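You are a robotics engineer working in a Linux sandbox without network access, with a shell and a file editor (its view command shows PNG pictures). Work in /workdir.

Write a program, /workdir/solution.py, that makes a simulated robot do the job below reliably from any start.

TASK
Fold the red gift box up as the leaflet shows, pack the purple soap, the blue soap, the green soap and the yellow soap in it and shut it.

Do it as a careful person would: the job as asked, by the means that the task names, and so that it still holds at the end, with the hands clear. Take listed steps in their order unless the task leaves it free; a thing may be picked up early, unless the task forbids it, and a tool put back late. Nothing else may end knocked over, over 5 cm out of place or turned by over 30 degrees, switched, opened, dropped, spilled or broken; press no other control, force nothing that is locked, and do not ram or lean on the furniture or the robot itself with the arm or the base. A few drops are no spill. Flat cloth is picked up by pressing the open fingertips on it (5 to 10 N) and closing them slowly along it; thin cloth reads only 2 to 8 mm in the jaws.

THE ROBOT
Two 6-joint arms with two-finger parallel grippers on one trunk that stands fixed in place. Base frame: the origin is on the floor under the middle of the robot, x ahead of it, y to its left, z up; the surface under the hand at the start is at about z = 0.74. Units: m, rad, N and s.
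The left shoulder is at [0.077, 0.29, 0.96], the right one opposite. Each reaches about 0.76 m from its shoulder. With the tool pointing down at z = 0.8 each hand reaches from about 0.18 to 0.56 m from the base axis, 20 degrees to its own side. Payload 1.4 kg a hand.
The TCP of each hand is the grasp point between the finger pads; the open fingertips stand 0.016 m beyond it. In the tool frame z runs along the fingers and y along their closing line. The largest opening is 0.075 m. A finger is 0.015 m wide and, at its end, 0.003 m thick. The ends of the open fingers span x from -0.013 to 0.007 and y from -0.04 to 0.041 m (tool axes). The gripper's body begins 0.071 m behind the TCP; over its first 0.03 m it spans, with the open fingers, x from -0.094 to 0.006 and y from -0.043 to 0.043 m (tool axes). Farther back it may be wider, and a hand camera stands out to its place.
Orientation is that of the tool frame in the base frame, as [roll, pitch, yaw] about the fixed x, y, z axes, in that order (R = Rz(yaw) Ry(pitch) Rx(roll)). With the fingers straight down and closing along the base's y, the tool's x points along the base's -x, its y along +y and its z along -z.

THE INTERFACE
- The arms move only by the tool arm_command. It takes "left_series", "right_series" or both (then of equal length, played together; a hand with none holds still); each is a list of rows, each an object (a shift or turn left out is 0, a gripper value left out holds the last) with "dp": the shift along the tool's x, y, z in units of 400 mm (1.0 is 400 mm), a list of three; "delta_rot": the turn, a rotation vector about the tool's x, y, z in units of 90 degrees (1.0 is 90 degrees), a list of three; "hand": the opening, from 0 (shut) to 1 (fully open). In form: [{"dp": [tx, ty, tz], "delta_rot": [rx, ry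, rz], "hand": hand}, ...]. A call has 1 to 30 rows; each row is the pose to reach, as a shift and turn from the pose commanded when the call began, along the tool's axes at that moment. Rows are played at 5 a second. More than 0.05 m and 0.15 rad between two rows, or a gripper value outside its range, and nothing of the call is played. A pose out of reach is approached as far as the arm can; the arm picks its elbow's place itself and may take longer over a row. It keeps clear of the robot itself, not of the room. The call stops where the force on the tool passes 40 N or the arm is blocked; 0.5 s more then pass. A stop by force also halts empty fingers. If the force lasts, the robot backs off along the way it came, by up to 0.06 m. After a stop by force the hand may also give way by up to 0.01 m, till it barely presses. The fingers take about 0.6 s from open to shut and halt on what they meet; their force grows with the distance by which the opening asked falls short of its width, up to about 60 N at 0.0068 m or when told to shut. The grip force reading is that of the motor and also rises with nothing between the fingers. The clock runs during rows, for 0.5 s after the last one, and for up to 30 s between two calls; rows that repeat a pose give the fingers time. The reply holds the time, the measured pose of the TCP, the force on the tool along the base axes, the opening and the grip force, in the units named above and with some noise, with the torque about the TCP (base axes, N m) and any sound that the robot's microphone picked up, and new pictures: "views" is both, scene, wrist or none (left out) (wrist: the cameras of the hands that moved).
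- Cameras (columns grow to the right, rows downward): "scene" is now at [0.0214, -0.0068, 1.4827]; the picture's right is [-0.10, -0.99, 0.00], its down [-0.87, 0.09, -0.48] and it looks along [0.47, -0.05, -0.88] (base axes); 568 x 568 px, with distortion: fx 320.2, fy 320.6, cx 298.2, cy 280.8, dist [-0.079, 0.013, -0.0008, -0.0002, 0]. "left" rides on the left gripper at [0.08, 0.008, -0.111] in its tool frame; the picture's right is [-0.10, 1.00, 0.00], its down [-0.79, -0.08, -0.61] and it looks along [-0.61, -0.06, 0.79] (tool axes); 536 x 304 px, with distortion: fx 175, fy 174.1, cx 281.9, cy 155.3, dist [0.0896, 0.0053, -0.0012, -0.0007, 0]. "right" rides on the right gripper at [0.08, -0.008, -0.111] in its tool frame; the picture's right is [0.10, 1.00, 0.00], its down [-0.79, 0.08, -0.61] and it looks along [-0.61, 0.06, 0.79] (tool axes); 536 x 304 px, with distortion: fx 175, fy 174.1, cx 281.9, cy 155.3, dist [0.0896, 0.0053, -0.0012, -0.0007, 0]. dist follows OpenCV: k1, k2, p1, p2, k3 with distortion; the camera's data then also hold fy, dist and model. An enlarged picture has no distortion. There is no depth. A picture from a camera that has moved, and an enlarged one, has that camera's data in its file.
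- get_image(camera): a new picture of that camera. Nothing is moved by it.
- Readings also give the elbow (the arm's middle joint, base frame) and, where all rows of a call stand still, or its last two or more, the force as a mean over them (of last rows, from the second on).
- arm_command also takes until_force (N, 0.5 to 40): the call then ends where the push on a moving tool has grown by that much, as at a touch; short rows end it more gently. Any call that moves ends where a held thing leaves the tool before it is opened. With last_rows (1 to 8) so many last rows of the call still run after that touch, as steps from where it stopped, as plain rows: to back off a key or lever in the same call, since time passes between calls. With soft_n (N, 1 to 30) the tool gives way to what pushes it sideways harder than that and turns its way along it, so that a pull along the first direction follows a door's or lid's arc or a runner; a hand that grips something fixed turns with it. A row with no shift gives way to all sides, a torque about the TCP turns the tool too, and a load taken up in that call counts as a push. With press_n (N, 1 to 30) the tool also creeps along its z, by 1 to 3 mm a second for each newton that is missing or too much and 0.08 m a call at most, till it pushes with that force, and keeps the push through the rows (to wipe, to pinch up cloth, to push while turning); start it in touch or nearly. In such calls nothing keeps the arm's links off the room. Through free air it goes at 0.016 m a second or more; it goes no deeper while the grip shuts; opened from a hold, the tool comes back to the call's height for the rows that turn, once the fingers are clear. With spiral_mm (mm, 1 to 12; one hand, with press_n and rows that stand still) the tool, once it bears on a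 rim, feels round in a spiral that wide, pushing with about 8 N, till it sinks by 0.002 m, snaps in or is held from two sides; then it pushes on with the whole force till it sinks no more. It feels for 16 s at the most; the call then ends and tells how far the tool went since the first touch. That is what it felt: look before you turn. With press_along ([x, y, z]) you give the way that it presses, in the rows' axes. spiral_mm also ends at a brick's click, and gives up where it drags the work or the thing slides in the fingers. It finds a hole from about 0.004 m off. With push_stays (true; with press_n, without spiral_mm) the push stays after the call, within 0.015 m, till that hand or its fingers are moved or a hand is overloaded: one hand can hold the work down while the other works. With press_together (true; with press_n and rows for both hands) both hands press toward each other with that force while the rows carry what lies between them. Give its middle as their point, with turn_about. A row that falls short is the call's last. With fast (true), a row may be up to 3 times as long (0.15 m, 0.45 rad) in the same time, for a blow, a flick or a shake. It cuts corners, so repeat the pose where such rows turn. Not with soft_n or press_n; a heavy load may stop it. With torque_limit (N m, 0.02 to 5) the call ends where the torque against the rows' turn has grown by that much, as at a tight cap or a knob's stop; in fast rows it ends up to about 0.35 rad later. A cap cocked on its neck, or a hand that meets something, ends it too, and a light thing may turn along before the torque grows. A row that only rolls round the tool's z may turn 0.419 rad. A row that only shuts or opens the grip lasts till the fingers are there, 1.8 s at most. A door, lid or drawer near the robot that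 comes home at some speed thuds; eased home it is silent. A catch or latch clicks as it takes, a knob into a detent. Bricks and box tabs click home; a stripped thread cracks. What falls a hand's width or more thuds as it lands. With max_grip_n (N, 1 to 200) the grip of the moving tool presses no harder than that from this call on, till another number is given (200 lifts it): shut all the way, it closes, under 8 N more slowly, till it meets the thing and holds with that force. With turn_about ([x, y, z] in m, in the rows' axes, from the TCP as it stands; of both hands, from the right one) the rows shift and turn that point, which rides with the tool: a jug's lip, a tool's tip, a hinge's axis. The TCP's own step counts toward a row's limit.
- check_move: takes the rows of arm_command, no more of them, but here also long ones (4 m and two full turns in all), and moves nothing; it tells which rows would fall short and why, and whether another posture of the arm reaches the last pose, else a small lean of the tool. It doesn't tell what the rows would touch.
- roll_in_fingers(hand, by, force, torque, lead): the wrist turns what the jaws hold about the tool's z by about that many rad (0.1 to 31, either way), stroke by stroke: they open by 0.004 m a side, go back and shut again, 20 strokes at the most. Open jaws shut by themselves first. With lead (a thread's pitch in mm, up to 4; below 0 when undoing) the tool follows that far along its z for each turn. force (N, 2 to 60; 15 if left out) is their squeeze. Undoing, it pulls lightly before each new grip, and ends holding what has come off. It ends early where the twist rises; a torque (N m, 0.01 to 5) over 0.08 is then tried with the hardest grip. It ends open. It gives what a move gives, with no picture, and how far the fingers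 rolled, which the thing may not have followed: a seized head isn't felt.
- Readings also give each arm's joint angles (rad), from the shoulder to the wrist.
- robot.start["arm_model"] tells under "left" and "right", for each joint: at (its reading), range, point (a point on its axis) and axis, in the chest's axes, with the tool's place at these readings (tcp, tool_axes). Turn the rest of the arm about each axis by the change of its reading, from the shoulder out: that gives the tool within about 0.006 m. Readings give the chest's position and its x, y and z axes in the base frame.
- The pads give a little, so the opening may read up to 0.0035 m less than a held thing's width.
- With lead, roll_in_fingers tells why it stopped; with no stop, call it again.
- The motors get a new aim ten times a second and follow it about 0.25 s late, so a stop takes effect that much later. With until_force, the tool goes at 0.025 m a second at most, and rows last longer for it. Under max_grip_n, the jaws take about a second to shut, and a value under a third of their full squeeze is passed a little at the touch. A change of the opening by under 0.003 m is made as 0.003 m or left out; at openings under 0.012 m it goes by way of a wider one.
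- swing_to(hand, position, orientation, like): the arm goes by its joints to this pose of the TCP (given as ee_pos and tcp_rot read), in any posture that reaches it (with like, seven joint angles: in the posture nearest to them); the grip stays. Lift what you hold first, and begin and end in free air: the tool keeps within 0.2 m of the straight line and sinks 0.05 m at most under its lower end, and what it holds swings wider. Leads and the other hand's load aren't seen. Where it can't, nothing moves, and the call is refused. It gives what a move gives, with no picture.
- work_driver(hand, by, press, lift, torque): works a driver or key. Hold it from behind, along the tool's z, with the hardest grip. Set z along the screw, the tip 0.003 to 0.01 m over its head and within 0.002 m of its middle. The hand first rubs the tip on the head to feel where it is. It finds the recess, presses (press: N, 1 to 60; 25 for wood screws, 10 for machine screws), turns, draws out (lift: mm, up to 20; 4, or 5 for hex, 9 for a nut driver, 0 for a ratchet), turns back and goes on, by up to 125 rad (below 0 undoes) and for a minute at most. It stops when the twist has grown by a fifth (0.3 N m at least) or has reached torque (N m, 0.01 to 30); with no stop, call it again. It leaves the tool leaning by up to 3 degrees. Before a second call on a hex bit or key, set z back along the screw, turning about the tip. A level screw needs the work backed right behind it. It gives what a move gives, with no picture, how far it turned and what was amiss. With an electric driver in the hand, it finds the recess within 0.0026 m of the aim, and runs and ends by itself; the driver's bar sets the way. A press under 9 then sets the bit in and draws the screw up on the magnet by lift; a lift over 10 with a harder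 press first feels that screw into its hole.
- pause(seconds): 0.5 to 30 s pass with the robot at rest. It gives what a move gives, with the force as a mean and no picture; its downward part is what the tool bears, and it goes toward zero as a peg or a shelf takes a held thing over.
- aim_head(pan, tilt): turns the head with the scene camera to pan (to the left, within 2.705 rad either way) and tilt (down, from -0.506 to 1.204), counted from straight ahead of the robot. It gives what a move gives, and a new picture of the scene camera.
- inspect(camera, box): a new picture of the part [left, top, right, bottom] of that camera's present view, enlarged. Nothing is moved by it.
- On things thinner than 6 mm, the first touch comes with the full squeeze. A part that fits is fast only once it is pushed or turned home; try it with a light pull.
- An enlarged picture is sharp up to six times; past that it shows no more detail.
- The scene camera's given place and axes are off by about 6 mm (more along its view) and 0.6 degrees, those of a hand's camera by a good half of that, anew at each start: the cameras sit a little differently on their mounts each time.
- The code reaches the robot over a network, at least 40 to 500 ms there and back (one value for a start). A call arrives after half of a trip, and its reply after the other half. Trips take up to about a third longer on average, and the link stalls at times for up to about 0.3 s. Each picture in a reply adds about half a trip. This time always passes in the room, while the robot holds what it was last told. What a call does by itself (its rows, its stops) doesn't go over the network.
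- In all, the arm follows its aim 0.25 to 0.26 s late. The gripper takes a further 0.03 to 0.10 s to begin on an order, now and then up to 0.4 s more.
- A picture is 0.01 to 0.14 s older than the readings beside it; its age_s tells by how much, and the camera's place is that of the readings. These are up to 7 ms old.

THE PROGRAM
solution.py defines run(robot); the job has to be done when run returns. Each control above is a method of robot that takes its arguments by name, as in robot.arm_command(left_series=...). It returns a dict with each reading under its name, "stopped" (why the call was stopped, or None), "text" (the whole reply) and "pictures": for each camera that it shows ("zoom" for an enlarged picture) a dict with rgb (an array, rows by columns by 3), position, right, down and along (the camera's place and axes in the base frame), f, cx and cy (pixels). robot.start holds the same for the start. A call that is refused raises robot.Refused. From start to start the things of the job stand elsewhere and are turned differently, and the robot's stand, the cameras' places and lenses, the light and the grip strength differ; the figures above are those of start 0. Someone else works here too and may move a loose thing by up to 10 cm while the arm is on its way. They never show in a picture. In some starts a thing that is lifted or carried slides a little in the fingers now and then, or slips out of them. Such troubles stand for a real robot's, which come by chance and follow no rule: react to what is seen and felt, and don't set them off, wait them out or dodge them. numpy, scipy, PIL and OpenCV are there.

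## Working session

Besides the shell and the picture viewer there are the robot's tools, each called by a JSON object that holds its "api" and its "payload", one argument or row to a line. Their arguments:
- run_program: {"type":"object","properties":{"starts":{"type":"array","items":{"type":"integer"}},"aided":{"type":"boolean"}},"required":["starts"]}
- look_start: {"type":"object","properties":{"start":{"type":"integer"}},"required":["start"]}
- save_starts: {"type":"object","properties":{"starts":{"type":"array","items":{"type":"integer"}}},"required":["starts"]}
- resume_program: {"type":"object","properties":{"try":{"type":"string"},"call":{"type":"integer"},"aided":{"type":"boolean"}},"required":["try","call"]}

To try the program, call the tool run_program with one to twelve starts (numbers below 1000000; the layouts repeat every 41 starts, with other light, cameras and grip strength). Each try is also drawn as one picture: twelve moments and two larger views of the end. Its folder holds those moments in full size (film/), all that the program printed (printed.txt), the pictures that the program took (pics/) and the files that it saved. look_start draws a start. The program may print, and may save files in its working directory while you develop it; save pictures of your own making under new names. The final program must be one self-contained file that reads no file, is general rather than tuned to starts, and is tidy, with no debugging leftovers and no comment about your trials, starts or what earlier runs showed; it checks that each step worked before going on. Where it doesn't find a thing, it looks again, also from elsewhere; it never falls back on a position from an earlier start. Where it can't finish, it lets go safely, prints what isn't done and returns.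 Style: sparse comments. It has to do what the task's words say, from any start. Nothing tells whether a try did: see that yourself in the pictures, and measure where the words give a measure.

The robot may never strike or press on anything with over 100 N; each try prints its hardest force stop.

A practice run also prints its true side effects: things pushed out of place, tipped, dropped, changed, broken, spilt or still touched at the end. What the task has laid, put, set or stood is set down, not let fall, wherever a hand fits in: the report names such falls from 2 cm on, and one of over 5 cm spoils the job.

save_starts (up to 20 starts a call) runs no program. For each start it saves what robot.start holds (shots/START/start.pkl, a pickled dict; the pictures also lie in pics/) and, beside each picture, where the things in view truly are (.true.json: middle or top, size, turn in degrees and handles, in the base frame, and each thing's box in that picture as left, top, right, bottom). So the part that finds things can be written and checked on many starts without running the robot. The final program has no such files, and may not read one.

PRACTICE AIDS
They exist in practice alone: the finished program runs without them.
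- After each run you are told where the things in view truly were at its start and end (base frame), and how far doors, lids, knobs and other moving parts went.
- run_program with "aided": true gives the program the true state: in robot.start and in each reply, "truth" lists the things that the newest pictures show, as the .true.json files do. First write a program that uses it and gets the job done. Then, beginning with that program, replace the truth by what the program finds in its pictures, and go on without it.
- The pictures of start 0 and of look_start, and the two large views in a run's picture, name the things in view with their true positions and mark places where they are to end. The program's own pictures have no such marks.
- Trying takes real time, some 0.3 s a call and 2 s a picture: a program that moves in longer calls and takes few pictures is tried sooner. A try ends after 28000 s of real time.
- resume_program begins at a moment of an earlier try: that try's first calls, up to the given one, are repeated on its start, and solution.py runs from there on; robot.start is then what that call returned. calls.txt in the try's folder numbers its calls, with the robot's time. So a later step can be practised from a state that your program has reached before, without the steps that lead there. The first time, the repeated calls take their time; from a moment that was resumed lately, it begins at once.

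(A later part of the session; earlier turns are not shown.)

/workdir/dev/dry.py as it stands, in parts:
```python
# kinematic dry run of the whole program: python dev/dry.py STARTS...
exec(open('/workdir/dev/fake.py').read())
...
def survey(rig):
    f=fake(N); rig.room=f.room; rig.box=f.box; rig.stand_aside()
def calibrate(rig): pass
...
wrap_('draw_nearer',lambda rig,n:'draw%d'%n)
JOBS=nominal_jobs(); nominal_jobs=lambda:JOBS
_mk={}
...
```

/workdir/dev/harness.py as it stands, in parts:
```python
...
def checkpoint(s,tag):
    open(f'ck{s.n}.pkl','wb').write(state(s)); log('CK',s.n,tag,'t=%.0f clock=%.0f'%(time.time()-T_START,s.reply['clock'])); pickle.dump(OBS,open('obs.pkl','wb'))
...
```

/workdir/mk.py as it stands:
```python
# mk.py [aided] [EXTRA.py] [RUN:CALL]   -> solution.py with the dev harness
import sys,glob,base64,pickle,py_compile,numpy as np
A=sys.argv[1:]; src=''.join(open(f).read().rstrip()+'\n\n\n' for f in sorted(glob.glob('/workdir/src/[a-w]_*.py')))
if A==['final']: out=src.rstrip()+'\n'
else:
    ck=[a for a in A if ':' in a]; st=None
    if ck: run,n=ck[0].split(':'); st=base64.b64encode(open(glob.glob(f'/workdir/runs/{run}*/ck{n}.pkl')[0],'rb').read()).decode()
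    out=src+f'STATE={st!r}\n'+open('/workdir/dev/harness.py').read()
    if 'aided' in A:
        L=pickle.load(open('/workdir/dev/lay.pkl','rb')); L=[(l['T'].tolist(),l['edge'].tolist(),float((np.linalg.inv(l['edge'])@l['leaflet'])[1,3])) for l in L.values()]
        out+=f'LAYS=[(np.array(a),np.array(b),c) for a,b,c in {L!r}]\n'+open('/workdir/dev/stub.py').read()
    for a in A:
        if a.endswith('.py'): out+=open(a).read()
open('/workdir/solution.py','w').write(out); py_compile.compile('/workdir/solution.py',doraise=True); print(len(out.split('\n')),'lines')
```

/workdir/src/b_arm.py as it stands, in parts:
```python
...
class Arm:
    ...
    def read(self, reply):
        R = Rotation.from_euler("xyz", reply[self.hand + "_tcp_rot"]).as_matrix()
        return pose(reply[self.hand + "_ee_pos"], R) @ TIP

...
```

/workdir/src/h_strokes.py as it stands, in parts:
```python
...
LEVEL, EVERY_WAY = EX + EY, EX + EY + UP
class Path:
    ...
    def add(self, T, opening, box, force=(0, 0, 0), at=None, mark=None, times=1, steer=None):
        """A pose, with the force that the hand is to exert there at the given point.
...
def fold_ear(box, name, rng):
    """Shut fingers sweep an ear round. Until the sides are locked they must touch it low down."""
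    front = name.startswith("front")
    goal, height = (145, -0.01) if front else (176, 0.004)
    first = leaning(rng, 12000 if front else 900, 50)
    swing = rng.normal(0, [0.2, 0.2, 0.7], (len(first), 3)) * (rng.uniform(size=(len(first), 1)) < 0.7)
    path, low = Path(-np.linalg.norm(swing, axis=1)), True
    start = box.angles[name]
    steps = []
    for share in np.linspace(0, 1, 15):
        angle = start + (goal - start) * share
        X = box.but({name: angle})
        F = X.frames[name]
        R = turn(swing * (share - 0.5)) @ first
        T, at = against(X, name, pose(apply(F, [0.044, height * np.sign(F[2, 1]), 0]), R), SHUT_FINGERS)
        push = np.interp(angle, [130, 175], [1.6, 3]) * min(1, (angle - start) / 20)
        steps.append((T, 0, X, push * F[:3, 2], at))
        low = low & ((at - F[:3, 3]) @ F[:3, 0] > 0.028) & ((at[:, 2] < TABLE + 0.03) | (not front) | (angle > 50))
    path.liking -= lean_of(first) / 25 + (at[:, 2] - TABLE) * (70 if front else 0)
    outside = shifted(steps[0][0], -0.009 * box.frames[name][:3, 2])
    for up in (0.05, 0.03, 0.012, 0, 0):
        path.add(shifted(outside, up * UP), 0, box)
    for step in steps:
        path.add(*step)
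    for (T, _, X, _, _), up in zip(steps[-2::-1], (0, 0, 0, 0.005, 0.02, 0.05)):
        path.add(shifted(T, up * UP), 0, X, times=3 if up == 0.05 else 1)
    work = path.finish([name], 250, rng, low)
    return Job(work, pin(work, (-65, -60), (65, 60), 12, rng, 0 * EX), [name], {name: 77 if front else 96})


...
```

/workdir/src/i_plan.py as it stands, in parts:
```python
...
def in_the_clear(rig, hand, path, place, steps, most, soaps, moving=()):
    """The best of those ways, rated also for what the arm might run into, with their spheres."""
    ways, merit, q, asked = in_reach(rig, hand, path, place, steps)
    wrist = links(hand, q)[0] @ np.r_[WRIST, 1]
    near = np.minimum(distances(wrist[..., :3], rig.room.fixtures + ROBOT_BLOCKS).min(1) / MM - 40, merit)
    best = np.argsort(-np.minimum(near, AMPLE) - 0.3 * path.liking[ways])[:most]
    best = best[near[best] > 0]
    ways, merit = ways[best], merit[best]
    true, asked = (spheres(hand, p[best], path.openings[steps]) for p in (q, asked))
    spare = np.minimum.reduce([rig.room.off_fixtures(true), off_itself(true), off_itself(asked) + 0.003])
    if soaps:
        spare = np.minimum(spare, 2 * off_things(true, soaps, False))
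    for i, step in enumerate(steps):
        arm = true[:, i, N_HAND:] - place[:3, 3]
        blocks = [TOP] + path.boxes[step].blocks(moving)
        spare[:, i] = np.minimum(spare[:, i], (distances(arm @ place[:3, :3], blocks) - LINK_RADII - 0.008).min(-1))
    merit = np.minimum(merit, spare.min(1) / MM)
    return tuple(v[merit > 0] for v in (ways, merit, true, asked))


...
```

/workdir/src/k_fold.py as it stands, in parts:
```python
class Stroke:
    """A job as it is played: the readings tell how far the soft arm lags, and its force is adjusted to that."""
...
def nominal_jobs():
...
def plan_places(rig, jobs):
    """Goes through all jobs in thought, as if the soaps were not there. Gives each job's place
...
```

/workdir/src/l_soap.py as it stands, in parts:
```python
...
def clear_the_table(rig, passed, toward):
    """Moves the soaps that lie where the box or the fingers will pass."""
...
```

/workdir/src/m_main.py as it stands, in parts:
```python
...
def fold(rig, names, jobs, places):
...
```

```bash
cd /workdir && python - <<'E'
p='src/h_strokes.py'; s=open(p).read()
s=s.replace('''    for step in steps:
        path.add(*step)
    for (T, _, X, _, _), up in zip(''','''    for i, step in enumerate(steps):
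        path.add(*step, "deepest" if step is steps[-1] else None, steer=LEVEL if i > 6 and i % 2 == 0 else None)
    for (T, _, X, _, _), up in zip(''')
open(p,'w').write(s)
p='dev/dry.py'; s=open(p).read()
s=s.replace("JOBS=nominal_jobs()","_adv=Stroke.advance\nStroke.advance=lambda k,*a:0*_adv(k,*a)\nJOBS=nominal_jobs()")
open(p,'w').write(s)
E
cat > dev/x_sides.py <<'E'
WATCH=2
def MAIN(s):
    survey(s); calibrate(s); jobs=nominal_jobs(); places,passed=plan_places(s,jobs); clear_the_table(s,passed,places['lid'][:3,3])
    fold(s,list(places)[:4],jobs,places); checkpoint(s,'end')
E
export OMP_NUM_THREADS=1 OPENBLAS_NUM_THREADS=1; python dev/dry.py 1 26 && python mk.py aided dev/x_sides.py
```

```text
1 park2L(45,466;14/14/0) park3L(120,516;35/35/0) park1L(345,241;49/49/0) park0L(145,441;36/35/0) drag[145,90] side+L side-R fe+L tow[120,135] fe-L frontL frontL be+R be-R tow[170,180] wing+L wing-R flapR backR tow[170,180] PACK1R(;43/42/0) PACK0L(;28/28/0) PACK2L(;14/26/15) PACK3L(;35/21/22) backR OK | rows 1886 calls 232 24s
26 park1L(295,232;0/0/0) side-L tow[170,0] side+L fe+L fe-L frontL frontL be+R be-R wing-R tow[220,0] wing+L flapR backR PACK1L(;0/0/0) PACK0L(;7/7/0) PACK3L(;14/26/15) PACK2L(;0/0/0) backR OK | rows 1774 calls 210 18s
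2008 lines
```

{"api": "run_program", "payload": {
  "starts": [1,26,3,16,0,4,9,14],
  "aided": true
}}

```text
start 1: the program ran to its end; ended at 596 s after 325 calls; force stops 0; side effects: none; picture: runs/070_start1/film.png
truly, at the start (base frame, m): red gift box middle [0.352, -0.116, 0.741], turned 126.0 degrees; soap middle [0.656, 0.167, 0.75], turned -65.0 degrees; red gift box inside top [0.35, -0.117, 0.743], turned 126.0 degrees; soap middle [0.594, -0.001, 0.75], turned 103.0 degrees; soap middle [0.475, 0.075, 0.75], turned 126.0 degrees; soap middle [0.55, 0.132, 0.75], turned 176.0 degrees; red gift box left side middle [0.42, -0.209, 0.741], turned to 0.0 degrees (shut 90.0, open 0.0); red gift box back wall middle [0.262, -0.181, 0.741], turned to -0.0 degrees (shut 90.0, open 0.0); red gift box left back ear middle [0.331, -0.274, 0.741], turned to 0.0 degrees (shut 90.0, open 0.0); gift box leaflet middle [0.478, -0.348, 0.875], turned -135.0 degrees; red gift box right front ear middle [0.374, 0.044, 0.741], turned to -0.0 degrees (shut 90.0, open 0.0); red gift box front wall middle [0.441, -0.05, 0.741], turned to -0.0 degrees (shut 90.0, open 0.0); red gift box left front ear middle [0.511, -0.143, 0.741], turned to -0.0 degrees (shut 90.0, open 0.0); red gift box right side middle [0.283, -0.023, 0.741], turned to 0.0 degrees (shut 90.0, open 0.0); red gift box right back ear middle [0.194, -0.088, 0.741], turned to 0.0 degrees (shut 90.0, open 0.0); red gift box wall top middle [0.463, -0.034, 0.741], turned to -0.0 degrees (shut 90.0, open 0.0)
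truly, at the end (base frame, m): red gift box middle [0.26, -0.09, 0.741], turned 135.0 degrees; soap middle [0.656, 0.167, 0.75], turned -65.0 degrees; red gift box inside top [0.259, -0.091, 0.743], turned 135.0 degrees; soap middle [0.635, 0.044, 0.75], turned 120.0 degrees; soap middle [0.529, 0.253, 0.75], turned -120.0 degrees; soap middle [0.6, 0.327, 0.75], turned -180.0 degrees; red gift box left back ear middle [0.263, -0.241, 0.765], turned to -37.1 degrees (shut 90.0, open 0.0); red gift box left lid wing middle [0.18, -0.32, 0.742], turned to 0.0 degrees (shut 90.0, open 0.0); gift box leaflet middle [0.478, -0.348, 0.875], turned -135.0 degrees; red gift box left side middle [0.325, -0.155, 0.766], turned to 87.1 degrees (shut 90.0, open 0.0); red gift box lid middle [0.107, -0.243, 0.741], turned to 0.0 degrees (shut 90.0, open 0.0); red gift box back wall middle [0.182, -0.168, 0.741], turned to -0.0 degrees (shut 90.0, open 0.0); red gift box left front ear middle [0.369, -0.071, 0.767], turned to 75.1 degrees (shut 90.0, open 0.0); red gift box right side middle [0.195, -0.025, 0.766], turned to 89.3 degrees (shut 90.0, open 0.0); red gift box right front ear middle [0.276, 0.015, 0.766], turned to 85.7 degrees (shut 90.0, open 0.0); red gift box front wall middle [0.338, -0.011, 0.742], turned to 0.0 degrees (shut 90.0, open 0.0)
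truly, parts that move: red gift box left side turns from 90 (shut) to 0 (open) degrees: 0 at the start, 0 to 158.1 on the way, 87.1 at the end; red gift box back wall turns from 90 (shut) to 0 (open) degrees: -0 at the start, -0.1 to 0.2 on the way, -0 at the end; red gift box left back ear turns from 90 (shut) to 0 (open) degrees: 0 at the start, -69.6 to 0.6 on the way, -37.1 at the end; red gift box right front ear turns from 90 (shut) to 0 (open) degrees: -0 at the start, -78.9 to 151.4 on the way, 85.7 at the end; red gift box front wall turns from 90 (shut) to 0 (open) degrees: -0 at the start, -0 to 1.1 on the way, 0 at the end; red gift box left front ear turns from 90 (shut) to 0 (open) degrees: -0 at the start, -69.6 to 142.1 on the way, 75.1 at the end; red gift box right side turns from 90 (shut) to 0 (open) degrees: 0 at the start, 0 to 161.2 on the way, 89.3 at the end; red gift box right back ear turns from 90 (shut) to 0 (open) degrees: 0 at the start, -78.9 to 0.1 on the way, -44.1 at the end
cal7/6 pkL(5) pkL(3) pkL(3) dra dra side+L=86 side-R=1 side-R=6 side-R=93 fe+L=86 tow tow tow fe-R=75 DONE | n=325 clock=596 t=701

start 26: the program ran to its end; ended at 446 s after 235 calls; force stops 1, the hardest at 40 N; side effects: none; picture: runs/070_start26/film.png
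truly, at the start (base frame, m): red gift box middle [0.345, 0.168, 0.741], turned 169.0 degrees; soap middle [0.288, 0.456, 0.75], turned -57.0 degrees; red gift box inside top [0.345, 0.166, 0.743], turned 169.0 degrees; soap middle [0.395, 0.471, 0.75], turned 144.0 degrees; soap middle [0.395, 0.575, 0.75], turned -58.0 degrees; soap middle [0.527, 0.494, 0.75], turned -169.0 degrees; red gift box back wall middle [0.325, 0.059, 0.741], turned to -0.0 degrees (shut 90.0, open 0.0); red gift box lid middle [0.305, -0.045, 0.741], turned to 0.0 degrees (shut 90.0, open 0.0); red gift box right back ear middle [0.211, 0.081, 0.741], turned to 0.0 degrees (shut 90.0, open 0.0); red gift box right lid wing middle [0.201, -0.028, 0.741], turned to 0.0 degrees (shut 90.0, open 0.0); red gift box left lid wing middle [0.408, -0.068, 0.741], turned to 0.0 degrees (shut 90.0, open 0.0); red gift box lid flap middle [0.286, -0.144, 0.741], turned to 0.0 degrees (shut 90.0, open 0.0); red gift box right side middle [0.231, 0.189, 0.741], turned to 0.0 degrees (shut 90.0, open 0.0); red gift box left back ear middle [0.438, 0.038, 0.741], turned to 0.0 degrees (shut 90.0, open 0.0); red gift box left side middle [0.459, 0.146, 0.741], turned to 0.0 degrees (shut 90.0, open 0.0); red gift box front wall middle [0.366, 0.276, 0.741], turned to -0.0 degrees (shut 90.0, open 0.0)
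truly, at the end (base frame, m): red gift box middle [0.391, 0.297, 0.741], turned 168.0 degrees; soap middle [0.273, 0.524, 0.75], turned -90.0 degrees; red gift box inside top [0.391, 0.295, 0.743], turned 168.0 degrees; soap middle [0.295, 0.622, 0.75], turned -150.0 degrees; soap middle [0.372, 0.576, 0.75], turned -120.0 degrees; soap middle [0.52, 0.521, 0.75], turned -180.0 degrees; red gift box right front ear middle [0.346, 0.395, 0.768], turned to 83.0 degrees (shut 90.0, open 0.0); red gift box right side middle [0.299, 0.316, 0.766], turned to 84.8 degrees (shut 90.0, open 0.0); red gift box right back ear middle [0.265, 0.214, 0.764], turned to -27.6 degrees (shut 90.0, open 0.0); red gift box lid flap middle [0.325, -0.013, 0.742], turned to 0.0 degrees (shut 90.0, open 0.0); red gift box wall top middle [0.42, 0.432, 0.742], turned to -0.0 degrees (shut 90.0, open 0.0); red gift box inner wall middle [0.425, 0.459, 0.742], turned to -0.0 degrees (shut 90.0, open 0.0); red gift box front wall middle [0.414, 0.406, 0.742], turned to 0.0 degrees (shut 90.0, open 0.0)
truly, parts that move: red gift box back wall turns from 90 (shut) to 0 (open) degrees: -0 at the start, -0.2 to 0.2 on the way, 0 at the end; red gift box lid turns from 90 (shut) to 0 (open) degrees: 0 at the start, -0.2 to 0.2 on the way, -0.1 at the end; red gift box right back ear turns from 90 (shut) to 0 (open) degrees: 0 at the start, -58.3 to 0.1 on the way, -27.6 at the end; red gift box right lid wing turns from 90 (shut) to 0 (open) degrees: 0 at the start, 0 to 0.2 on the way, 0.2 at the end; red gift box left lid wing turns from 90 (shut) to 0 (open) degrees: 0 at the start, 0 to 0 on the way, 0 at the end; red gift box lid flap turns from 90 (shut) to 0 (open) degrees: 0 at the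 start, 0 to 0.1 on the way, 0 at the end; red gift box right side turns from 90 (shut) to 0 (open) degrees: 0 at the start, 0 to 154.8 on the way, 84.8 at the end; red gift box left back ear turns from 90 (shut) to 0 (open) degrees: 0 at the start, -33.9 to 0.1 on the way, -14.7 at the end
cal7/7 pkL(3) pkL(3) pkL(2) pkL(4) side-L=86 tow side+L !141:stop=8 side+L=90 fe+L=83 fe-L=77 DONE | n=235 clock=445 t=549

start 3: the program ran to its end; ended at 372 s after 178 calls; force stops 0; side effects: none; picture: runs/070_start3/film.png
truly, at the start (base frame, m): red gift box middle [0.348, -0.137, 0.741], turned 138.0 degrees; soap middle [0.435, 0.138, 0.75], turned 17.0 degrees; red gift box inside top [0.347, -0.138, 0.743], turned 138.0 degrees; soap middle [0.589, 0.2, 0.75], turned -35.0 degrees; soap middle [0.651, -0.002, 0.75], turned 58.0 degrees; soap middle [0.754, 0.157, 0.75], turned -9.0 degrees; red gift box right side middle [0.263, -0.059, 0.741], turned to 0.0 degrees (shut 90.0, open 0.0); red gift box back wall middle [0.274, -0.219, 0.741], turned to -0.0 degrees (shut 90.0, open 0.0); red gift box right front ear middle [0.338, 0.024, 0.741], turned to -0.0 degrees (shut 90.0, open 0.0); red gift box front wall middle [0.423, -0.055, 0.741], turned to -0.0 degrees (shut 90.0, open 0.0); red gift box right back ear middle [0.189, -0.141, 0.741], turned to 0.0 degrees (shut 90.0, open 0.0); red gift box wall top middle [0.441, -0.035, 0.741], turned to -0.0 degrees (shut 90.0, open 0.0); red gift box left side middle [0.434, -0.215, 0.741], turned to 0.0 degrees (shut 90.0, open 0.0); red gift box inner wall middle [0.459, -0.015, 0.741], turned to 0.0 degrees (shut 90.0, open 0.0); red gift box left back ear middle [0.36, -0.296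, 0.741], turned to 0.0 degrees (shut 90.0, open 0.0); red gift box left front ear middle [0.509, -0.132, 0.741], turned to -0.0 degrees (shut 90.0, open 0.0)
truly, at the end (base frame, m): red gift box middle [0.334, -0.136, 0.741], turned 144.0 degrees; soap middle [0.604, 0.321, 0.75], turned 30.0 degrees; red gift box inside top [0.333, -0.137, 0.743], turned 144.0 degrees; soap middle [0.533, 0.257, 0.75], turned -60.0 degrees; soap middle [0.651, -0.002, 0.75], turned 58.0 degrees; soap middle [0.754, 0.157, 0.75], turned -9.0 degrees; red gift box lid flap middle [0.146, -0.391, 0.741], turned to 0.0 degrees (shut 90.0, open 0.0); red gift box lid middle [0.206, -0.31, 0.742], turned to -0.0 degrees (shut 90.0, open 0.0); red gift box left lid wing middle [0.289, -0.375, 0.742], turned to 0.0 degrees (shut 90.0, open 0.0); red gift box back wall middle [0.268, -0.225, 0.742], turned to 0.0 degrees (shut 90.0, open 0.0); red gift box left back ear middle [0.362, -0.293, 0.742], turned to 0.4 degrees (shut 90.0, open 0.0); red gift box right front ear middle [0.308, 0.024, 0.742], turned to 0.1 degrees (shut 90.0, open 0.0); red gift box right back ear middle [0.176, -0.156, 0.742], turned to 0.4 degrees (shut 90.0, open 0.0)
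truly, parts that move: red gift box right side turns from 90 (shut) to 0 (open) degrees: 0 at the start, 0 to 0.2 on the way, 0.1 at the end; red gift box back wall turns from 90 (shut) to 0 (open) degrees: -0 at the start, -0 to 0.1 on the way, 0 at the end; red gift box right front ear turns from 90 (shut) to 0 (open) degrees: -0 at the start, -0 to 0.1 on the way, 0.1 at the end; red gift box front wall turns from 90 (shut) to 0 (open) degrees: -0 at the start, -0 to 0.2 on the way, 0.1 at the end; red gift box right back ear turns from 90 (shut) to 0 (open) degrees: 0 at the start, 0 to 0.4 on the way, 0.4 at the end; red gift box wall top turns from 90 (shut) to 0 (open) degrees: -0 at the start, -0 to -0 on the way, -0 at the end; red gift box left side turns from 90 (shut) to 0 (open) degrees: 0 at the start, 0 to 0.3 on the way, 0.3 at the end; red gift box inner wall turns from 90 (shut) to 0 (open) degrees: 0 at the start, 0 to 0 on the way, -0 at the end
cal6/6 pkL(6) pkL(1) dra dra dra side+L=0 side+L=0 side+L=0 side+L=0 FAILED the side+ does not stay folded | n=178 clock=371 t=481

start 16: the program ran to its end; ended at 343 s after 181 calls; force stops 7, the hardest at 47 N; side effects: none; picture: runs/070_start16/film.png
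truly, at the start (base frame, m): red gift box middle [0.293, -0.216, 0.741], turned 102.0 degrees; soap middle [0.503, -0.033, 0.75], turned -107.0 degrees; red gift box inside top [0.292, -0.216, 0.743], turned 102.0 degrees; soap middle [0.554, 0.113, 0.75], turned -79.0 degrees; soap middle [0.71, -0.16, 0.75], turned -39.0 degrees; soap middle [0.618, -0.057, 0.75], turned -87.0 degrees; red gift box front wall middle [0.402, -0.193, 0.741], turned to -0.0 degrees (shut 90.0, open 0.0); red gift box wall top middle [0.428, -0.187, 0.741], turned to -0.0 degrees (shut 90.0, open 0.0); red gift box left side middle [0.318, -0.329, 0.741], turned to 0.0 degrees (shut 90.0, open 0.0); red gift box right side middle [0.269, -0.103, 0.741], turned to 0.0 degrees (shut 90.0, open 0.0); red gift box inner wall middle [0.455, -0.181, 0.741], turned to -0.0 degrees (shut 90.0, open 0.0); red gift box left front ear middle [0.428, -0.305, 0.741], turned to -0.0 degrees (shut 90.0, open 0.0); red gift box back wall middle [0.185, -0.24, 0.741], turned to -0.0 degrees (shut 90.0, open 0.0); red gift box right front ear middle [0.379, -0.079, 0.741], turned to -0.0 degrees (shut 90.0, open 0.0); red gift box left back ear middle [0.21, -0.352, 0.741], turned to 0.0 degrees (shut 90.0, open 0.0); gift box leaflet middle [0.467, -0.432, 0.875], turned -135.0 degrees
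truly, at the end (base frame, m): red gift box middle [0.317, -0.144, 0.742], turned 105.0 degrees; soap middle [0.467, 0.109, 0.75], turned 150.0 degrees; red gift box inside top [0.316, -0.144, 0.743], turned 105.0 degrees; soap middle [0.513, 0.164, 0.75], turned -31.0 degrees; soap middle [0.71, -0.16, 0.75], turned -39.0 degrees; soap middle [0.567, 0.217, 0.75], turned -30.0 degrees; red gift box left lid wing middle [0.133, -0.303, 0.742], turned to 0.0 degrees (shut 90.0, open 0.0); red gift box left back ear middle [0.241, -0.284, 0.742], turned to 0.3 degrees (shut 90.0, open 0.0); gift box leaflet middle [0.467, -0.432, 0.875], turned -135.0 degrees; red gift box left side middle [0.347, -0.255, 0.742], turned to 0.4 degrees (shut 90.0, open 0.0); red gift box lid middle [0.108, -0.2, 0.741], turned to 0.0 degrees (shut 90.0, open 0.0); red gift box back wall middle [0.21, -0.173, 0.742], turned to -0.0 degrees (shut 90.0, open 0.0); red gift box left front ear middle [0.456, -0.226, 0.742], turned to 0.0 degrees (shut 90.0, open 0.0); red gift box right back ear middle [0.187, -0.068, 0.765], turned to -34.0 degrees (shut 90.0, open 0.0); red gift box right front ear middle [0.393, -0.011, 0.765], turned to -34.0 degrees (shut 90.0, open 0.0)
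truly, parts that move: red gift box front wall turns from 90 (shut) to 0 (open) degrees: -0 at the start, -0 to 0.1 on the way, 0.1 at the end; red gift box wall top turns from 90 (shut) to 0 (open) degrees: -0 at the start, -0 to -0 on the way, -0 at the end; red gift box left side turns from 90 (shut) to 0 (open) degrees: 0 at the start, 0 to 0.4 on the way, 0.4 at the end; red gift box right side turns from 90 (shut) to 0 (open) degrees: 0 at the start, 0 to 159.1 on the way, 89.5 at the end; red gift box inner wall turns from 90 (shut) to 0 (open) degrees: -0 at the start, -0 to -0 on the way, -0 at the end; red gift box left front ear turns from 90 (shut) to 0 (open) degrees: -0 at the start, -0 to -0 on the way, 0 at the end; red gift box back wall turns from 90 (shut) to 0 (open) degrees: -0 at the start, -0 to 0.1 on the way, -0 at the end; red gift box right front ear turns from 90 (shut) to 0 (open) degrees: -0 at the start, -71.8 to -0 on the way, -34 at the end
cal5/3 pkL(8) pkL(4) draw(107) pkL(4) dra dra !77:stop dra dra !86:stop side+L=86 side-R !146:stop=0 side-R !156:stop=0 side-R !166:stop=0 side-R !176:stop !177:stop=0 FAILED the side- does not stay folded | n=181 clock=342 t=431

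start 0: the program ran to its end; ended at 360 s after 235 calls; force stops 0; side effects: gift lavender on the floor; gift sandal on the floor; picture: runs/070_start0/film.png
truly, at the start (base frame, m): red gift box middle [0.401, -0.169, 0.741], turned 145.0 degrees; soap middle [0.552, 0.159, 0.75], turned -144.0 degrees; red gift box inside top [0.4, -0.17, 0.743], turned 145.0 degrees; soap middle [0.399, 0.144, 0.75], turned 167.0 degrees; soap middle [0.341, 0.048, 0.75], turned -33.0 degrees; soap middle [0.546, 0.067, 0.75], turned -100.0 degrees; red gift box right side middle [0.307, -0.102, 0.741], turned to 0.0 degrees (shut 90.0, open 0.0); red gift box right back ear middle [0.243, -0.192, 0.741], turned to 0.0 degrees (shut 90.0, open 0.0); red gift box right front ear middle [0.372, -0.01, 0.741], turned to -0.0 degrees (shut 90.0, open 0.0); red gift box back wall middle [0.337, -0.259, 0.741], turned to -0.0 degrees (shut 90.0, open 0.0); red gift box right lid wing middle [0.188, -0.287, 0.741], turned to 0.0 degrees (shut 90.0, open 0.0); red gift box front wall middle [0.466, -0.079, 0.741], turned to -0.0 degrees (shut 90.0, open 0.0); red gift box inner wall middle [0.497, -0.035, 0.741], turned to -0.0 degrees (shut 90.0, open 0.0); red gift box wall top middle [0.481, -0.056, 0.741], turned to -0.0 degrees (shut 90.0, open 0.0); red gift box lid middle [0.276, -0.345, 0.741], turned to 0.0 degrees (shut 90.0, open 0.0); red gift box left side middle [0.496, -0.236, 0.741], turned to 0.0 degrees (shut 90.0, open 0.0)
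truly, at the end (base frame, m): red gift box middle [0.391, 0.053, 0.741], turned 149.0 degrees; soap middle [0.378, 0.338, 0.01], turned -104.0 degrees; red gift box inside top [0.39, 0.051, 0.743], turned 149.0 degrees; soap middle [0.471, 0.298, 0.75], turned 150.0 degrees; soap middle [0.3, 0.249, 0.75], turned 29.0 degrees; red gift box lid flap middle [0.228, -0.22, 0.742], turned to 0.0 degrees (shut 90.0, open 0.0); red gift box left lid wing middle [0.369, -0.19, 0.742], turned to 0.0 degrees (shut 90.0, open 0.0); red gift box right front ear middle [0.382, 0.162, 0.767], turned to 77.7 degrees (shut 90.0, open 0.0); red gift box lid middle [0.28, -0.133, 0.742], turned to -0.1 degrees (shut 90.0, open 0.0); red gift box right side middle [0.311, 0.1, 0.766], turned to 87.0 degrees (shut 90.0, open 0.0); red gift box inner wall middle [0.475, 0.194, 0.742], turned to 0.0 degrees (shut 90.0, open 0.0); red gift box wall top middle [0.462, 0.171, 0.742], turned to 0.0 degrees (shut 90.0, open 0.0); red gift box front wall middle [0.448, 0.148, 0.742], turned to 0.1 degrees (shut 90.0, open 0.0); red gift box right lid wing middle [0.188, -0.082, 0.742], turned to -0.0 degrees (shut 90.0, open 0.0); red gift box left back ear middle [0.433, -0.1, 0.749], turned to 0.3 degrees (shut 90.0, open 0.0); red gift box back wall middle [0.334, -0.042, 0.742], turned to 0.1 degrees (shut 90.0, open 0.0)
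truly, parts that move: red gift box right side turns from 90 (shut) to 0 (open) degrees: 0 at the start, 0 to 160.3 on the way, 87 at the end; red gift box right back ear turns from 90 (shut) to 0 (open) degrees: 0 at the start, -75.8 to 0.4 on the way, -40.1 at the end; red gift box right front ear turns from 90 (shut) to 0 (open) degrees: -0 at the start, -75.9 to 142.8 on the way, 77.7 at the end; red gift box back wall turns from 90 (shut) to 0 (open) degrees: -0 at the start, -0 to 0.2 on the way, 0.1 at the end; red gift box right lid wing turns from 90 (shut) to 0 (open) degrees: 0 at the start, 0 to 0 on the way, -0 at the end; red gift box front wall turns from 90 (shut) to 0 (open) degrees: -0 at the start, -0 to 0.4 on the way, 0.1 at the end; red gift box inner wall turns from 90 (shut) to 0 (open) degrees: -0 at the start, -0 to -0 on the way, 0 at the end; red gift box wall top turns from 90 (shut) to 0 (open) degrees: -0 at the start, -0 to -0 on the way, 0 at the end
cal8/8 pkL(5) pkL(2) !65:thud pkL(136) !74:thud pkL(15) dra dra side+L=93 side-R=86 fe+L=78 fe-L=77 DONE | n=235 clock=360 t=478

start 4: the program ran to its end; ended at 412 s after 191 calls; force stops 0; side effects: none; picture: runs/070_start4/film.png
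truly, at the start (base frame, m): red gift box middle [0.257, -0.073, 0.741], turned 144.0 degrees; soap middle [0.489, 0.233, 0.75], turned 8.0 degrees; red gift box inside top [0.256, -0.074, 0.743], turned 144.0 degrees; soap middle [0.685, 0.133, 0.75], turned 94.0 degrees; soap middle [0.411, 0.116, 0.75], turned 142.0 degrees; soap middle [0.547, 0.054, 0.75], turned 4.0 degrees; red gift box back wall middle [0.193, -0.163, 0.741], turned to -0.0 degrees (shut 90.0, open 0.0); red gift box left side middle [0.351, -0.14, 0.741], turned to 0.0 degrees (shut 90.0, open 0.0); red gift box right front ear middle [0.23, 0.086, 0.741], turned to -0.0 degrees (shut 90.0, open 0.0); red gift box right side middle [0.164, -0.005, 0.741], turned to 0.0 degrees (shut 90.0, open 0.0); red gift box front wall middle [0.322, 0.017, 0.741], turned to -0.0 degrees (shut 90.0, open 0.0); red gift box inner wall middle [0.354, 0.061, 0.741], turned to 0.0 degrees (shut 90.0, open 0.0); red gift box wall top middle [0.338, 0.039, 0.741], turned to -0.0 degrees (shut 90.0, open 0.0); red gift box left back ear middle [0.286, -0.23, 0.741], turned to 0.0 degrees (shut 90.0, open 0.0); red gift box left front ear middle [0.417, -0.049, 0.741], turned to -0.0 degrees (shut 90.0, open 0.0); red gift box lid middle [0.131, -0.248, 0.741], turned to 0.0 degrees (shut 90.0, open 0.0)
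truly, at the end (base frame, m): red gift box middle [0.26, -0.079, 0.741], turned 143.0 degrees; soap middle [0.583, 0.202, 0.75], turned -30.0 degrees; red gift box inside top [0.259, -0.08, 0.743], turned 143.0 degrees; soap middle [0.685, 0.133, 0.75], turned 94.0 degrees; soap middle [0.565, 0.328, 0.75], turned -60.0 degrees; soap middle [0.513, -0.008, 0.75], turned 59.0 degrees; red gift box left lid wing middle [0.214, -0.318, 0.742], turned to 0.0 degrees (shut 90.0, open 0.0); red gift box lid middle [0.131, -0.252, 0.741], turned to -0.0 degrees (shut 90.0, open 0.0); red gift box left back ear middle [0.287, -0.236, 0.742], turned to 0.1 degrees (shut 90.0, open 0.0); gift box leaflet middle [0.432, -0.326, 0.875], turned -135.0 degrees; red gift box back wall middle [0.194, -0.168, 0.741], turned to 0.0 degrees (shut 90.0, open 0.0)
truly, parts that move: red gift box back wall turns from 90 (shut) to 0 (open) degrees: -0 at the start, -0 to -0 on the way, 0 at the end; red gift box left side turns from 90 (shut) to 0 (open) degrees: 0 at the start, 0 to 0.1 on the way, 0 at the end; red gift box right front ear turns from 90 (shut) to 0 (open) degrees: -0 at the start, -0 to 0.1 on the way, 0.1 at the end; red gift box right side turns from 90 (shut) to 0 (open) degrees: 0 at the start, 0 to 0.1 on the way, 0.1 at the end; red gift box front wall turns from 90 (shut) to 0 (open) degrees: -0 at the start, -0 to 0.1 on the way, 0.1 at the end; red gift box inner wall turns from 90 (shut) to 0 (open) degrees: 0 at the start, 0 to 0 on the way, 0 at the end; red gift box wall top turns from 90 (shut) to 0 (open) degrees: -0 at the start, -0 to -0 on the way, 0 at the end; red gift box left back ear turns from 90 (shut) to 0 (open) degrees: 0 at the start, 0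 to 0.1 on the way, 0.1 at the end
cal4/4 pkL(3) pkL(3) pkR(2) side-R=0 side-R=0 side-R=0 dra dra dra side-R=0 FAILED the side- does not stay folded | n=191 clock=412 t=517

start 9: the program ran to its end; ended at 349 s after 244 calls; force stops 0; side effects: none; picture: runs/070_start9/film.png
truly, at the start (base frame, m): red gift box middle [0.312, -0.211, 0.741], turned 134.0 degrees; soap middle [0.439, -0.004, 0.75], turned 66.0 degrees; red gift box inside top [0.311, -0.213, 0.743], turned 134.0 degrees; soap middle [0.507, 0.053, 0.75], turned -39.0 degrees; soap middle [0.56, -0.1, 0.75], turned 132.0 degrees; soap middle [0.632, 0.061, 0.75], turned -78.0 degrees; red gift box front wall middle [0.392, -0.134, 0.741], turned to -0.0 degrees (shut 90.0, open 0.0); red gift box wall top middle [0.411, -0.115, 0.741], turned to -0.0 degrees (shut 90.0, open 0.0); red gift box inner wall middle [0.431, -0.096, 0.741], turned to 0.0 degrees (shut 90.0, open 0.0); red gift box left side middle [0.393, -0.294, 0.741], turned to 0.0 degrees (shut 90.0, open 0.0); red gift box left front ear middle [0.474, -0.216, 0.741], turned to -0.0 degrees (shut 90.0, open 0.0); red gift box right side middle [0.232, -0.128, 0.741], turned to 0.0 degrees (shut 90.0, open 0.0); red gift box right front ear middle [0.313, -0.05, 0.741], turned to -0.0 degrees (shut 90.0, open 0.0); red gift box back wall middle [0.233, -0.289, 0.741], turned to -0.0 degrees (shut 90.0, open 0.0); red gift box left back ear middle [0.314, -0.371, 0.741], turned to 0.0 degrees (shut 90.0, open 0.0); red gift box right back ear middle [0.153, -0.205, 0.741], turned to 0.0 degrees (shut 90.0, open 0.0)
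truly, at the end (base frame, m): red gift box middle [0.294, -0.201, 0.741], turned 145.0 degrees; soap middle [0.513, 0.165, 0.75], turned 150.0 degrees; red gift box inside top [0.293, -0.202, 0.743], turned 145.0 degrees; soap middle [0.564, 0.219, 0.75], turned -29.0 degrees; soap middle [0.567, -0.125, 0.75], turned -120.0 degrees; soap middle [0.632, 0.061, 0.75], turned -78.0 degrees; red gift box left back ear middle [0.312, -0.348, 0.764], turned to -5.9 degrees (shut 90.0, open 0.0); gift box leaflet middle [0.432, -0.467, 0.875], turned -135.0 degrees; red gift box left lid wing middle [0.254, -0.441, 0.742], turned to 0.1 degrees (shut 90.0, open 0.0); red gift box back wall middle [0.23, -0.291, 0.742], turned to 0.0 degrees (shut 90.0, open 0.0); red gift box lid middle [0.17, -0.377, 0.742], turned to -0.0 degrees (shut 90.0, open 0.0); red gift box left side middle [0.374, -0.256, 0.765], turned to 76.6 degrees (shut 90.0, open 0.0); red gift box lid flap middle [0.112, -0.46, 0.742], turned to 0.0 degrees (shut 90.0, open 0.0); red gift box right side middle [0.219, -0.148, 0.766], turned to 89.2 degrees (shut 90.0, open 0.0); red gift box left front ear middle [0.404, -0.166, 0.771], turned to 73.1 degrees (shut 90.0, open 0.0); red gift box front wall middle [0.358, -0.11, 0.742], turned to 0.1 degrees (shut 90.0, open 0.0)
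truly, parts that move: red gift box front wall turns from 90 (shut) to 0 (open) degrees: -0 at the start, -5.3 to 0.5 on the way, 0.1 at the end; red gift box wall top turns from 90 (shut) to 0 (open) degrees: -0 at the start, -0 to 1.8 on the way, 0.8 at the end; red gift box inner wall turns from 90 (shut) to 0 (open) degrees: 0 at the start, 0 to 2.4 on the way, 1.3 at the end; red gift box left side turns from 90 (shut) to 0 (open) degrees: 0 at the start, 0 to 143.2 on the way, 76.6 at the end; red gift box left front ear turns from 90 (shut) to 0 (open) degrees: -0 at the start, -19 to 137.6 on the way, 73.1 at the end; red gift box right side turns from 90 (shut) to 0 (open) degrees: 0 at the start, 0 to 152.5 on the way, 89.2 at the end; red gift box right front ear turns from 90 (shut) to 0 (open) degrees: -0 at the start, -45 to 7.5 on the way, -1.6 at the end; red gift box back wall turns from 90 (shut) to 0 (open) degrees: -0 at the start, -0.2 to 1.2 on the way, 0 at the end
cal8/4 pkL(4) soapmoved35 pkL(213) pkL(4) pkR(7) side+L=89 tow side-R=83 fe+L=77 tow fe-L=73 DONE | n=244 clock=349 t=516

start 14: the program ran to its end; ended at 470 s after 266 calls; force stops 0; side effects: gift ocean on the floor; gift ocean was dropped, not set down; picture: runs/070_start14/film.png
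truly, at the start (base frame, m): red gift box middle [0.258, -0.208, 0.741], turned 143.0 degrees; soap middle [0.39, -0.023, 0.75], turned 125.0 degrees; red gift box inside top [0.257, -0.209, 0.743], turned 143.0 degrees; soap middle [0.588, 0.048, 0.75], turned -138.0 degrees; soap middle [0.584, -0.189, 0.75], turned -143.0 degrees; soap middle [0.483, -0.049, 0.75], turned -140.0 degrees; gift box leaflet middle [0.432, -0.467, 0.875], turned -135.0 degrees; red gift box left back ear middle [0.284, -0.365, 0.741], turned to 0.0 degrees (shut 90.0, open 0.0); red gift box left side middle [0.351, -0.277, 0.741], turned to 0.0 degrees (shut 90.0, open 0.0); red gift box left lid wing middle [0.21, -0.446, 0.741], turned to 0.0 degrees (shut 90.0, open 0.0); red gift box left front ear middle [0.418, -0.188, 0.741], turned to -0.0 degrees (shut 90.0, open 0.0); red gift box back wall middle [0.192, -0.296, 0.741], turned to -0.0 degrees (shut 90.0, open 0.0); red gift box lid middle [0.128, -0.38, 0.741], turned to 0.0 degrees (shut 90.0, open 0.0); red gift box front wall middle [0.325, -0.119, 0.741], turned to -0.0 degrees (shut 90.0, open 0.0); red gift box wall top middle [0.342, -0.097, 0.741], turned to -0.0 degrees (shut 90.0, open 0.0); red gift box inner wall middle [0.358, -0.076, 0.741], turned to 0.0 degrees (shut 90.0, open 0.0)
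truly, at the end (base frame, m): red gift box middle [0.266, -0.153, 0.741], turned 124.0 degrees; soap middle [0.64, 0.18, 0.75], turned 180.0 degrees; red gift box inside top [0.264, -0.154, 0.743], turned 124.0 degrees; soap middle [0.645, 0.285, 0.01], turned -148.0 degrees; soap middle [0.584, -0.189, 0.75], turned -143.0 degrees; soap middle [0.652, -0.111, 0.75], turned -150.0 degrees; red gift box left back ear middle [0.237, -0.301, 0.764], turned to -32.3 degrees (shut 90.0, open 0.0); gift box leaflet middle [0.432, -0.467, 0.875], turned -135.0 degrees; red gift box left lid wing middle [0.142, -0.363, 0.742], turned to 0.0 degrees (shut 90.0, open 0.0); red gift box left side middle [0.317, -0.231, 0.766], turned to 85.3 degrees (shut 90.0, open 0.0); red gift box lid middle [0.086, -0.273, 0.742], turned to -0.1 degrees (shut 90.0, open 0.0); red gift box back wall middle [0.173, -0.214, 0.742], turned to 0.0 degrees (shut 90.0, open 0.0); red gift box left front ear middle [0.375, -0.158, 0.768], turned to 79.7 degrees (shut 90.0, open 0.0); red gift box right side middle [0.213, -0.073, 0.765], turned to 80.2 degrees (shut 90.0, open 0.0); red gift box front wall middle [0.358, -0.091, 0.742], turned to 0.1 degrees (shut 90.0, open 0.0); red gift box right front ear middle [0.302, -0.048, 0.77], turned to 80.3 degrees (shut 90.0, open 0.0)
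truly, parts that move: red gift box left back ear turns from 90 (shut) to 0 (open) degrees: 0 at the start, -67.5 to 0.1 on the way, -32.3 at the end; red gift box left side turns from 90 (shut) to 0 (open) degrees: 0 at the start, 0 to 157.7 on the way, 85.3 at the end; red gift box left lid wing turns from 90 (shut) to 0 (open) degrees: 0 at the start, 0 to 0 on the way, 0 at the end; red gift box left front ear turns from 90 (shut) to 0 (open) degrees: -0 at the start, -67.6 to 145.2 on the way, 79.7 at the end; red gift box back wall turns from 90 (shut) to 0 (open) degrees: -0 at the start, -0.2 to 0.1 on the way, 0 at the end; red gift box lid turns from 90 (shut) to 0 (open) degrees: 0 at the start, -0.1 to 0.2 on the way, -0.1 at the end; red gift box front wall turns from 90 (shut) to 0 (open) degrees: -0 at the start, -0 to 0.2 on the way, 0.1 at the end; red gift box wall top turns from 90 (shut) to 0 (open) degrees: -0 at the start, -0 to -0 on the way, -0 at the end
cal7/4 pkL(6) pkR(5) !63:thud pkL(10) side-R=90 tow side+L=0 side+L=86 fe+L=77 tow tow fe-R=80 DONE | n=266 clock=469 t=660
```

```bash
cd /workdir; for s in 3 4; do echo == $s; grep -v "^CK\|^plan\|carry\|off\|##" runs/070_start$s/log.txt | sed 's/np.float64//g' | cut -c1-170 | head -26; done
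```

```text
== 3
soaps 4
cal left 6 [-0.8  0.7 -0.   1.6 -1.4  1.7] [ 2.5  0.3 -1. ] [ 4.4  2.5 -1. ] res [(0.9), (2.2), (1.2), (2.6), (0.7), (1.9)]
cal right 6 [ 0.5 -0.   0.3  1.8  1.6  1.3] [ 3.   2.  -0.1] [ 8.  -2.2  1.2] res [(1.9), (1.7), (0.9), (0.9), (0.6), (1.3)]
   drag_blank 193,149,3 -> 170,149,3
  box 62 176,151,3 moved [-6. -1.] 0.0 tilt 0 
   drag_blank 176,151,3 -> 170,149,3
  box 66 176,151,3 moved [-6. -1.] 0.0 tilt 0 
   drag_blank 176,151,3 -> 170,149,3
  box 70 175,150,4 moved [-5. -0.] 1.0 tilt 0 
  job side+ left z [-0.12  0.5  -0.86] x [0.1 0.9 0.5] p [109.   0.] | pin [-29.  17.] [ 0.16 -0.05 -0.99] from 0
     74 4  plan 0  e[0 -1 0] L[0 0 0] x[0 0 0] F[0 0 1] | e[-3 0 0] F[1 0 14]
     75 6 table plan 0  e[3 -3 -1] L[0 0 -6] x[0 1 -1] F[2 -2 8] | e[-2 0 0] F[-1 -1 22]
     77 17 held plan 21 true 0 d [-1.  1.] e[-41 -5 10] L[-14 0 1] x[0 0 0] F[-2 0 -1] | e[0 1 0] F[-8 0 19]
     79 4  plan 0  e[0 -1 0] L[0 0 0] x[0 0 0] F[2 0 1] | e[-3 0 0] F[-1 -3 14]
     80 6 table plan 0  e[2 -2 2] L[0 0 -6] x[0 1 -1] F[3 -3 11] | e[-2 0 0] F[0 2 20]
     82 17 held plan 21 true 0 d [-1.  1.] e[-47 -5 14] L[-14 0 1] x[0 0 0] F[-1 0 -2] | e[-1 1 0] F[-7 0 19]
     84 4  plan 0  e[0 0 1] L[0 0 0] x[0 0 0] F[2 0 1] | e[-2 -1 0] F[0 1 11]
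     85 6 table plan 0  e[1 -1 2] L[0 0 -6] x[0 0 0] F[2 -4 13] | e[-3 0 0] F[1 2 19]
     87 17 held plan 21 true 0 d [-1.  1.] e[-50 -4 15] L[-14 0 1] x[0 0 0] F[0 0 -2] | e[-1 1 0] F[-6 0 19]
     89 4  plan 0  e[1 -1 0] L[0 0 0] x[0 0 0] F[1 0 2] | e[-3 0 0] F[0 1 12]
     90 6 table plan 0  e[2 -2 2] L[0 0 -6] x[0 1 -1] F[3 -5 14] | e[-2 1 0] F[-1 0 19]
     92 17 held plan 21 true 0 d [-1.  2.] e[-41 -5 11] L[-14 0 1] x[0 0 0] F[-2 0 -1] | e[-2 2 0] F[-7 0 19]
  box 97 177,148,4 moved [-1.  2.] 0.0 tilt 0 
  job side+ left z [-0.12  0.5  -0.86] x [0.1 0.9 0.5] p [109.   0.] | pin [-29.  17.] [ 0.16 -0.05 -0.99] from 0
     101 4  plan 0  e[-1 -1 0] L[0 0 0] x[0 0 0] F[1 -1 1] | e[-2 0 0] F[-2 -1 13]
     102 6 table plan 0  e[2 -2 -1] L[0 0 -6] x[0 1 -1] F[0 -4 9] | e[0 1 0] F[2 1 19]
== 4
soaps 4
cal left 4 [-0.9 -0.7 -0.1 -3.2 -1.2  0.2] [ 4.6 -1.2 -1.8] [-16.3  -2.1   0.5] res [(2.1), (0.2), (3.3), (0.5)]
cal right 4 [-0.8  0.7 -0.6 -0.8 -1.1 -0.8] [ 4.1 -0.3 -1.6] [-8.2 -3.7  0.7] res [(0.7), (0.9), (0.7), (1.0)]
  job side- right z [ 0.12 -0.5  -0.86] x [ 0.1  0.9 -0.5] p [-109.  -35.] | pin [ 36. -53.] [-0.04  0.66 -0.75] from 0
     74 4  plan 0  e[0 1 3] L[0 0 0] x[0 0 0] F[-1 0 2] | e[0 0 4] F[2 0 14]
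     75 6 table plan 0  e[1 6 2] L[0 0 -6] x[0 0 -1] F[2 4 14] | e[0 1 4] F[0 -2 22]
     77 17 held plan 21 true -0 d [0. 0.] e[45 16 1] L[14 0 1] x[0 0 0] F[1 3 1] | e[1 1 4] F[5 -4 21]
     79 4  plan 0  e[1 1 1] L[0 0 0] x[0 0 0] F[-2 -1 -1] | e[-1 1 3] F[-1 -2 15]
     80 6 table plan 0  e[1 6 1] L[0 0 -6] x[0 0 -1] F[1 6 16] | e[-2 2 5] F[1 -2 22]
     82 17 held plan 21 true 0 d [-1.  0.] e[43 16 0] L[14 0 1] x[0 0 0] F[-2 -2 -3] | e[1 2 5] F[7 -2 22]
     84 4  plan 0  e[0 1 1] L[0 0 0] x[0 0 0] F[0 0 2] | e[0 0 4] F[-2 -1 14]
     85 6 table plan 0  e[2 5 3] L[0 0 -6] x[0 0 -1] F[1 3 18] | e[0 1 4] F[1 -1 23]
     87 17 held plan 21 true 0 d [-1.  0.] e[49 16 2] L[14 0 1] x[0 0 0] F[-1 -2 -2] | e[2 2 5] F[9 -3 22]
     89 4  plan 0  e[-2 0 0] L[0 0 0] x[0 0 0] F[1 1 1] | e[1 2 3] F[3 -1 16]
     90 6 table plan 0  e[1 6 2] L[0 0 -6] x[0 0 0] F[1 4 16] | e[0 2 4] F[1 0 23]
     92 17 held plan 21 true 0 d [-3.  0.] e[44 15 0] L[14 0 1] x[0 0 0] F[-1 0 1] | e[1 3 5] F[10 -1 20]
  box 97 138,130,9 moved [-4.  1.] 0.0 tilt 0 
  job side- right z [ 0.13 -0.34 -0.93] x [ 0.   0.9 -0.3] p [-109.    0.] | pin [ 40. -23.] [-0.1   0.34 -0.94] from 0
     101 4  plan 0  e[1 2 1] L[0 0 0] x[0 0 0] F[0 2 2] | e[0 1 4] F[2 -5 23]
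     102 6 table plan 0  e[1 5 2] L[0 0 -6] x[0 -1 -1] F[1 1 14] | e[2 0 1] F[2 -5 25]
     104 17 held plan 21 true 0 d [0. 0.] e[51 17 5] L[14 0 1] x[0 0 0] F[1 2 2] | e[1 1 4] F[11 -4 28]
     106 4  plan 0  e[0 2 3] L[0 0 0] x[0 0 0] F[0 1 1] | e[-1 0 4] F[2 -2 19]
     107 6 table plan 0  e[2 5 2] L[0 0 -6] x[0 -1 -1] F[1 3 11] | e[1 1 3] F[2 -6 27]
     109 17 held plan 21 true 0 d [0. 0.] e[48 17 3] L[14 0 1] x[0 0 0] F[-2 -2 -2] | e[0 1 4] F[10 -3 28]
     111 4  plan 0  e[0 2 2] L[0 0 0] x[0 0 0] F[-2 -1 -1] | e[0 1 4] F[0 -3 19]
     112 6 table plan 0  e[2 4 2] L[0 0 -6] x[0 -1 -1] F[0 0 14] | e[2 1 2] F[3 -3 25]
```

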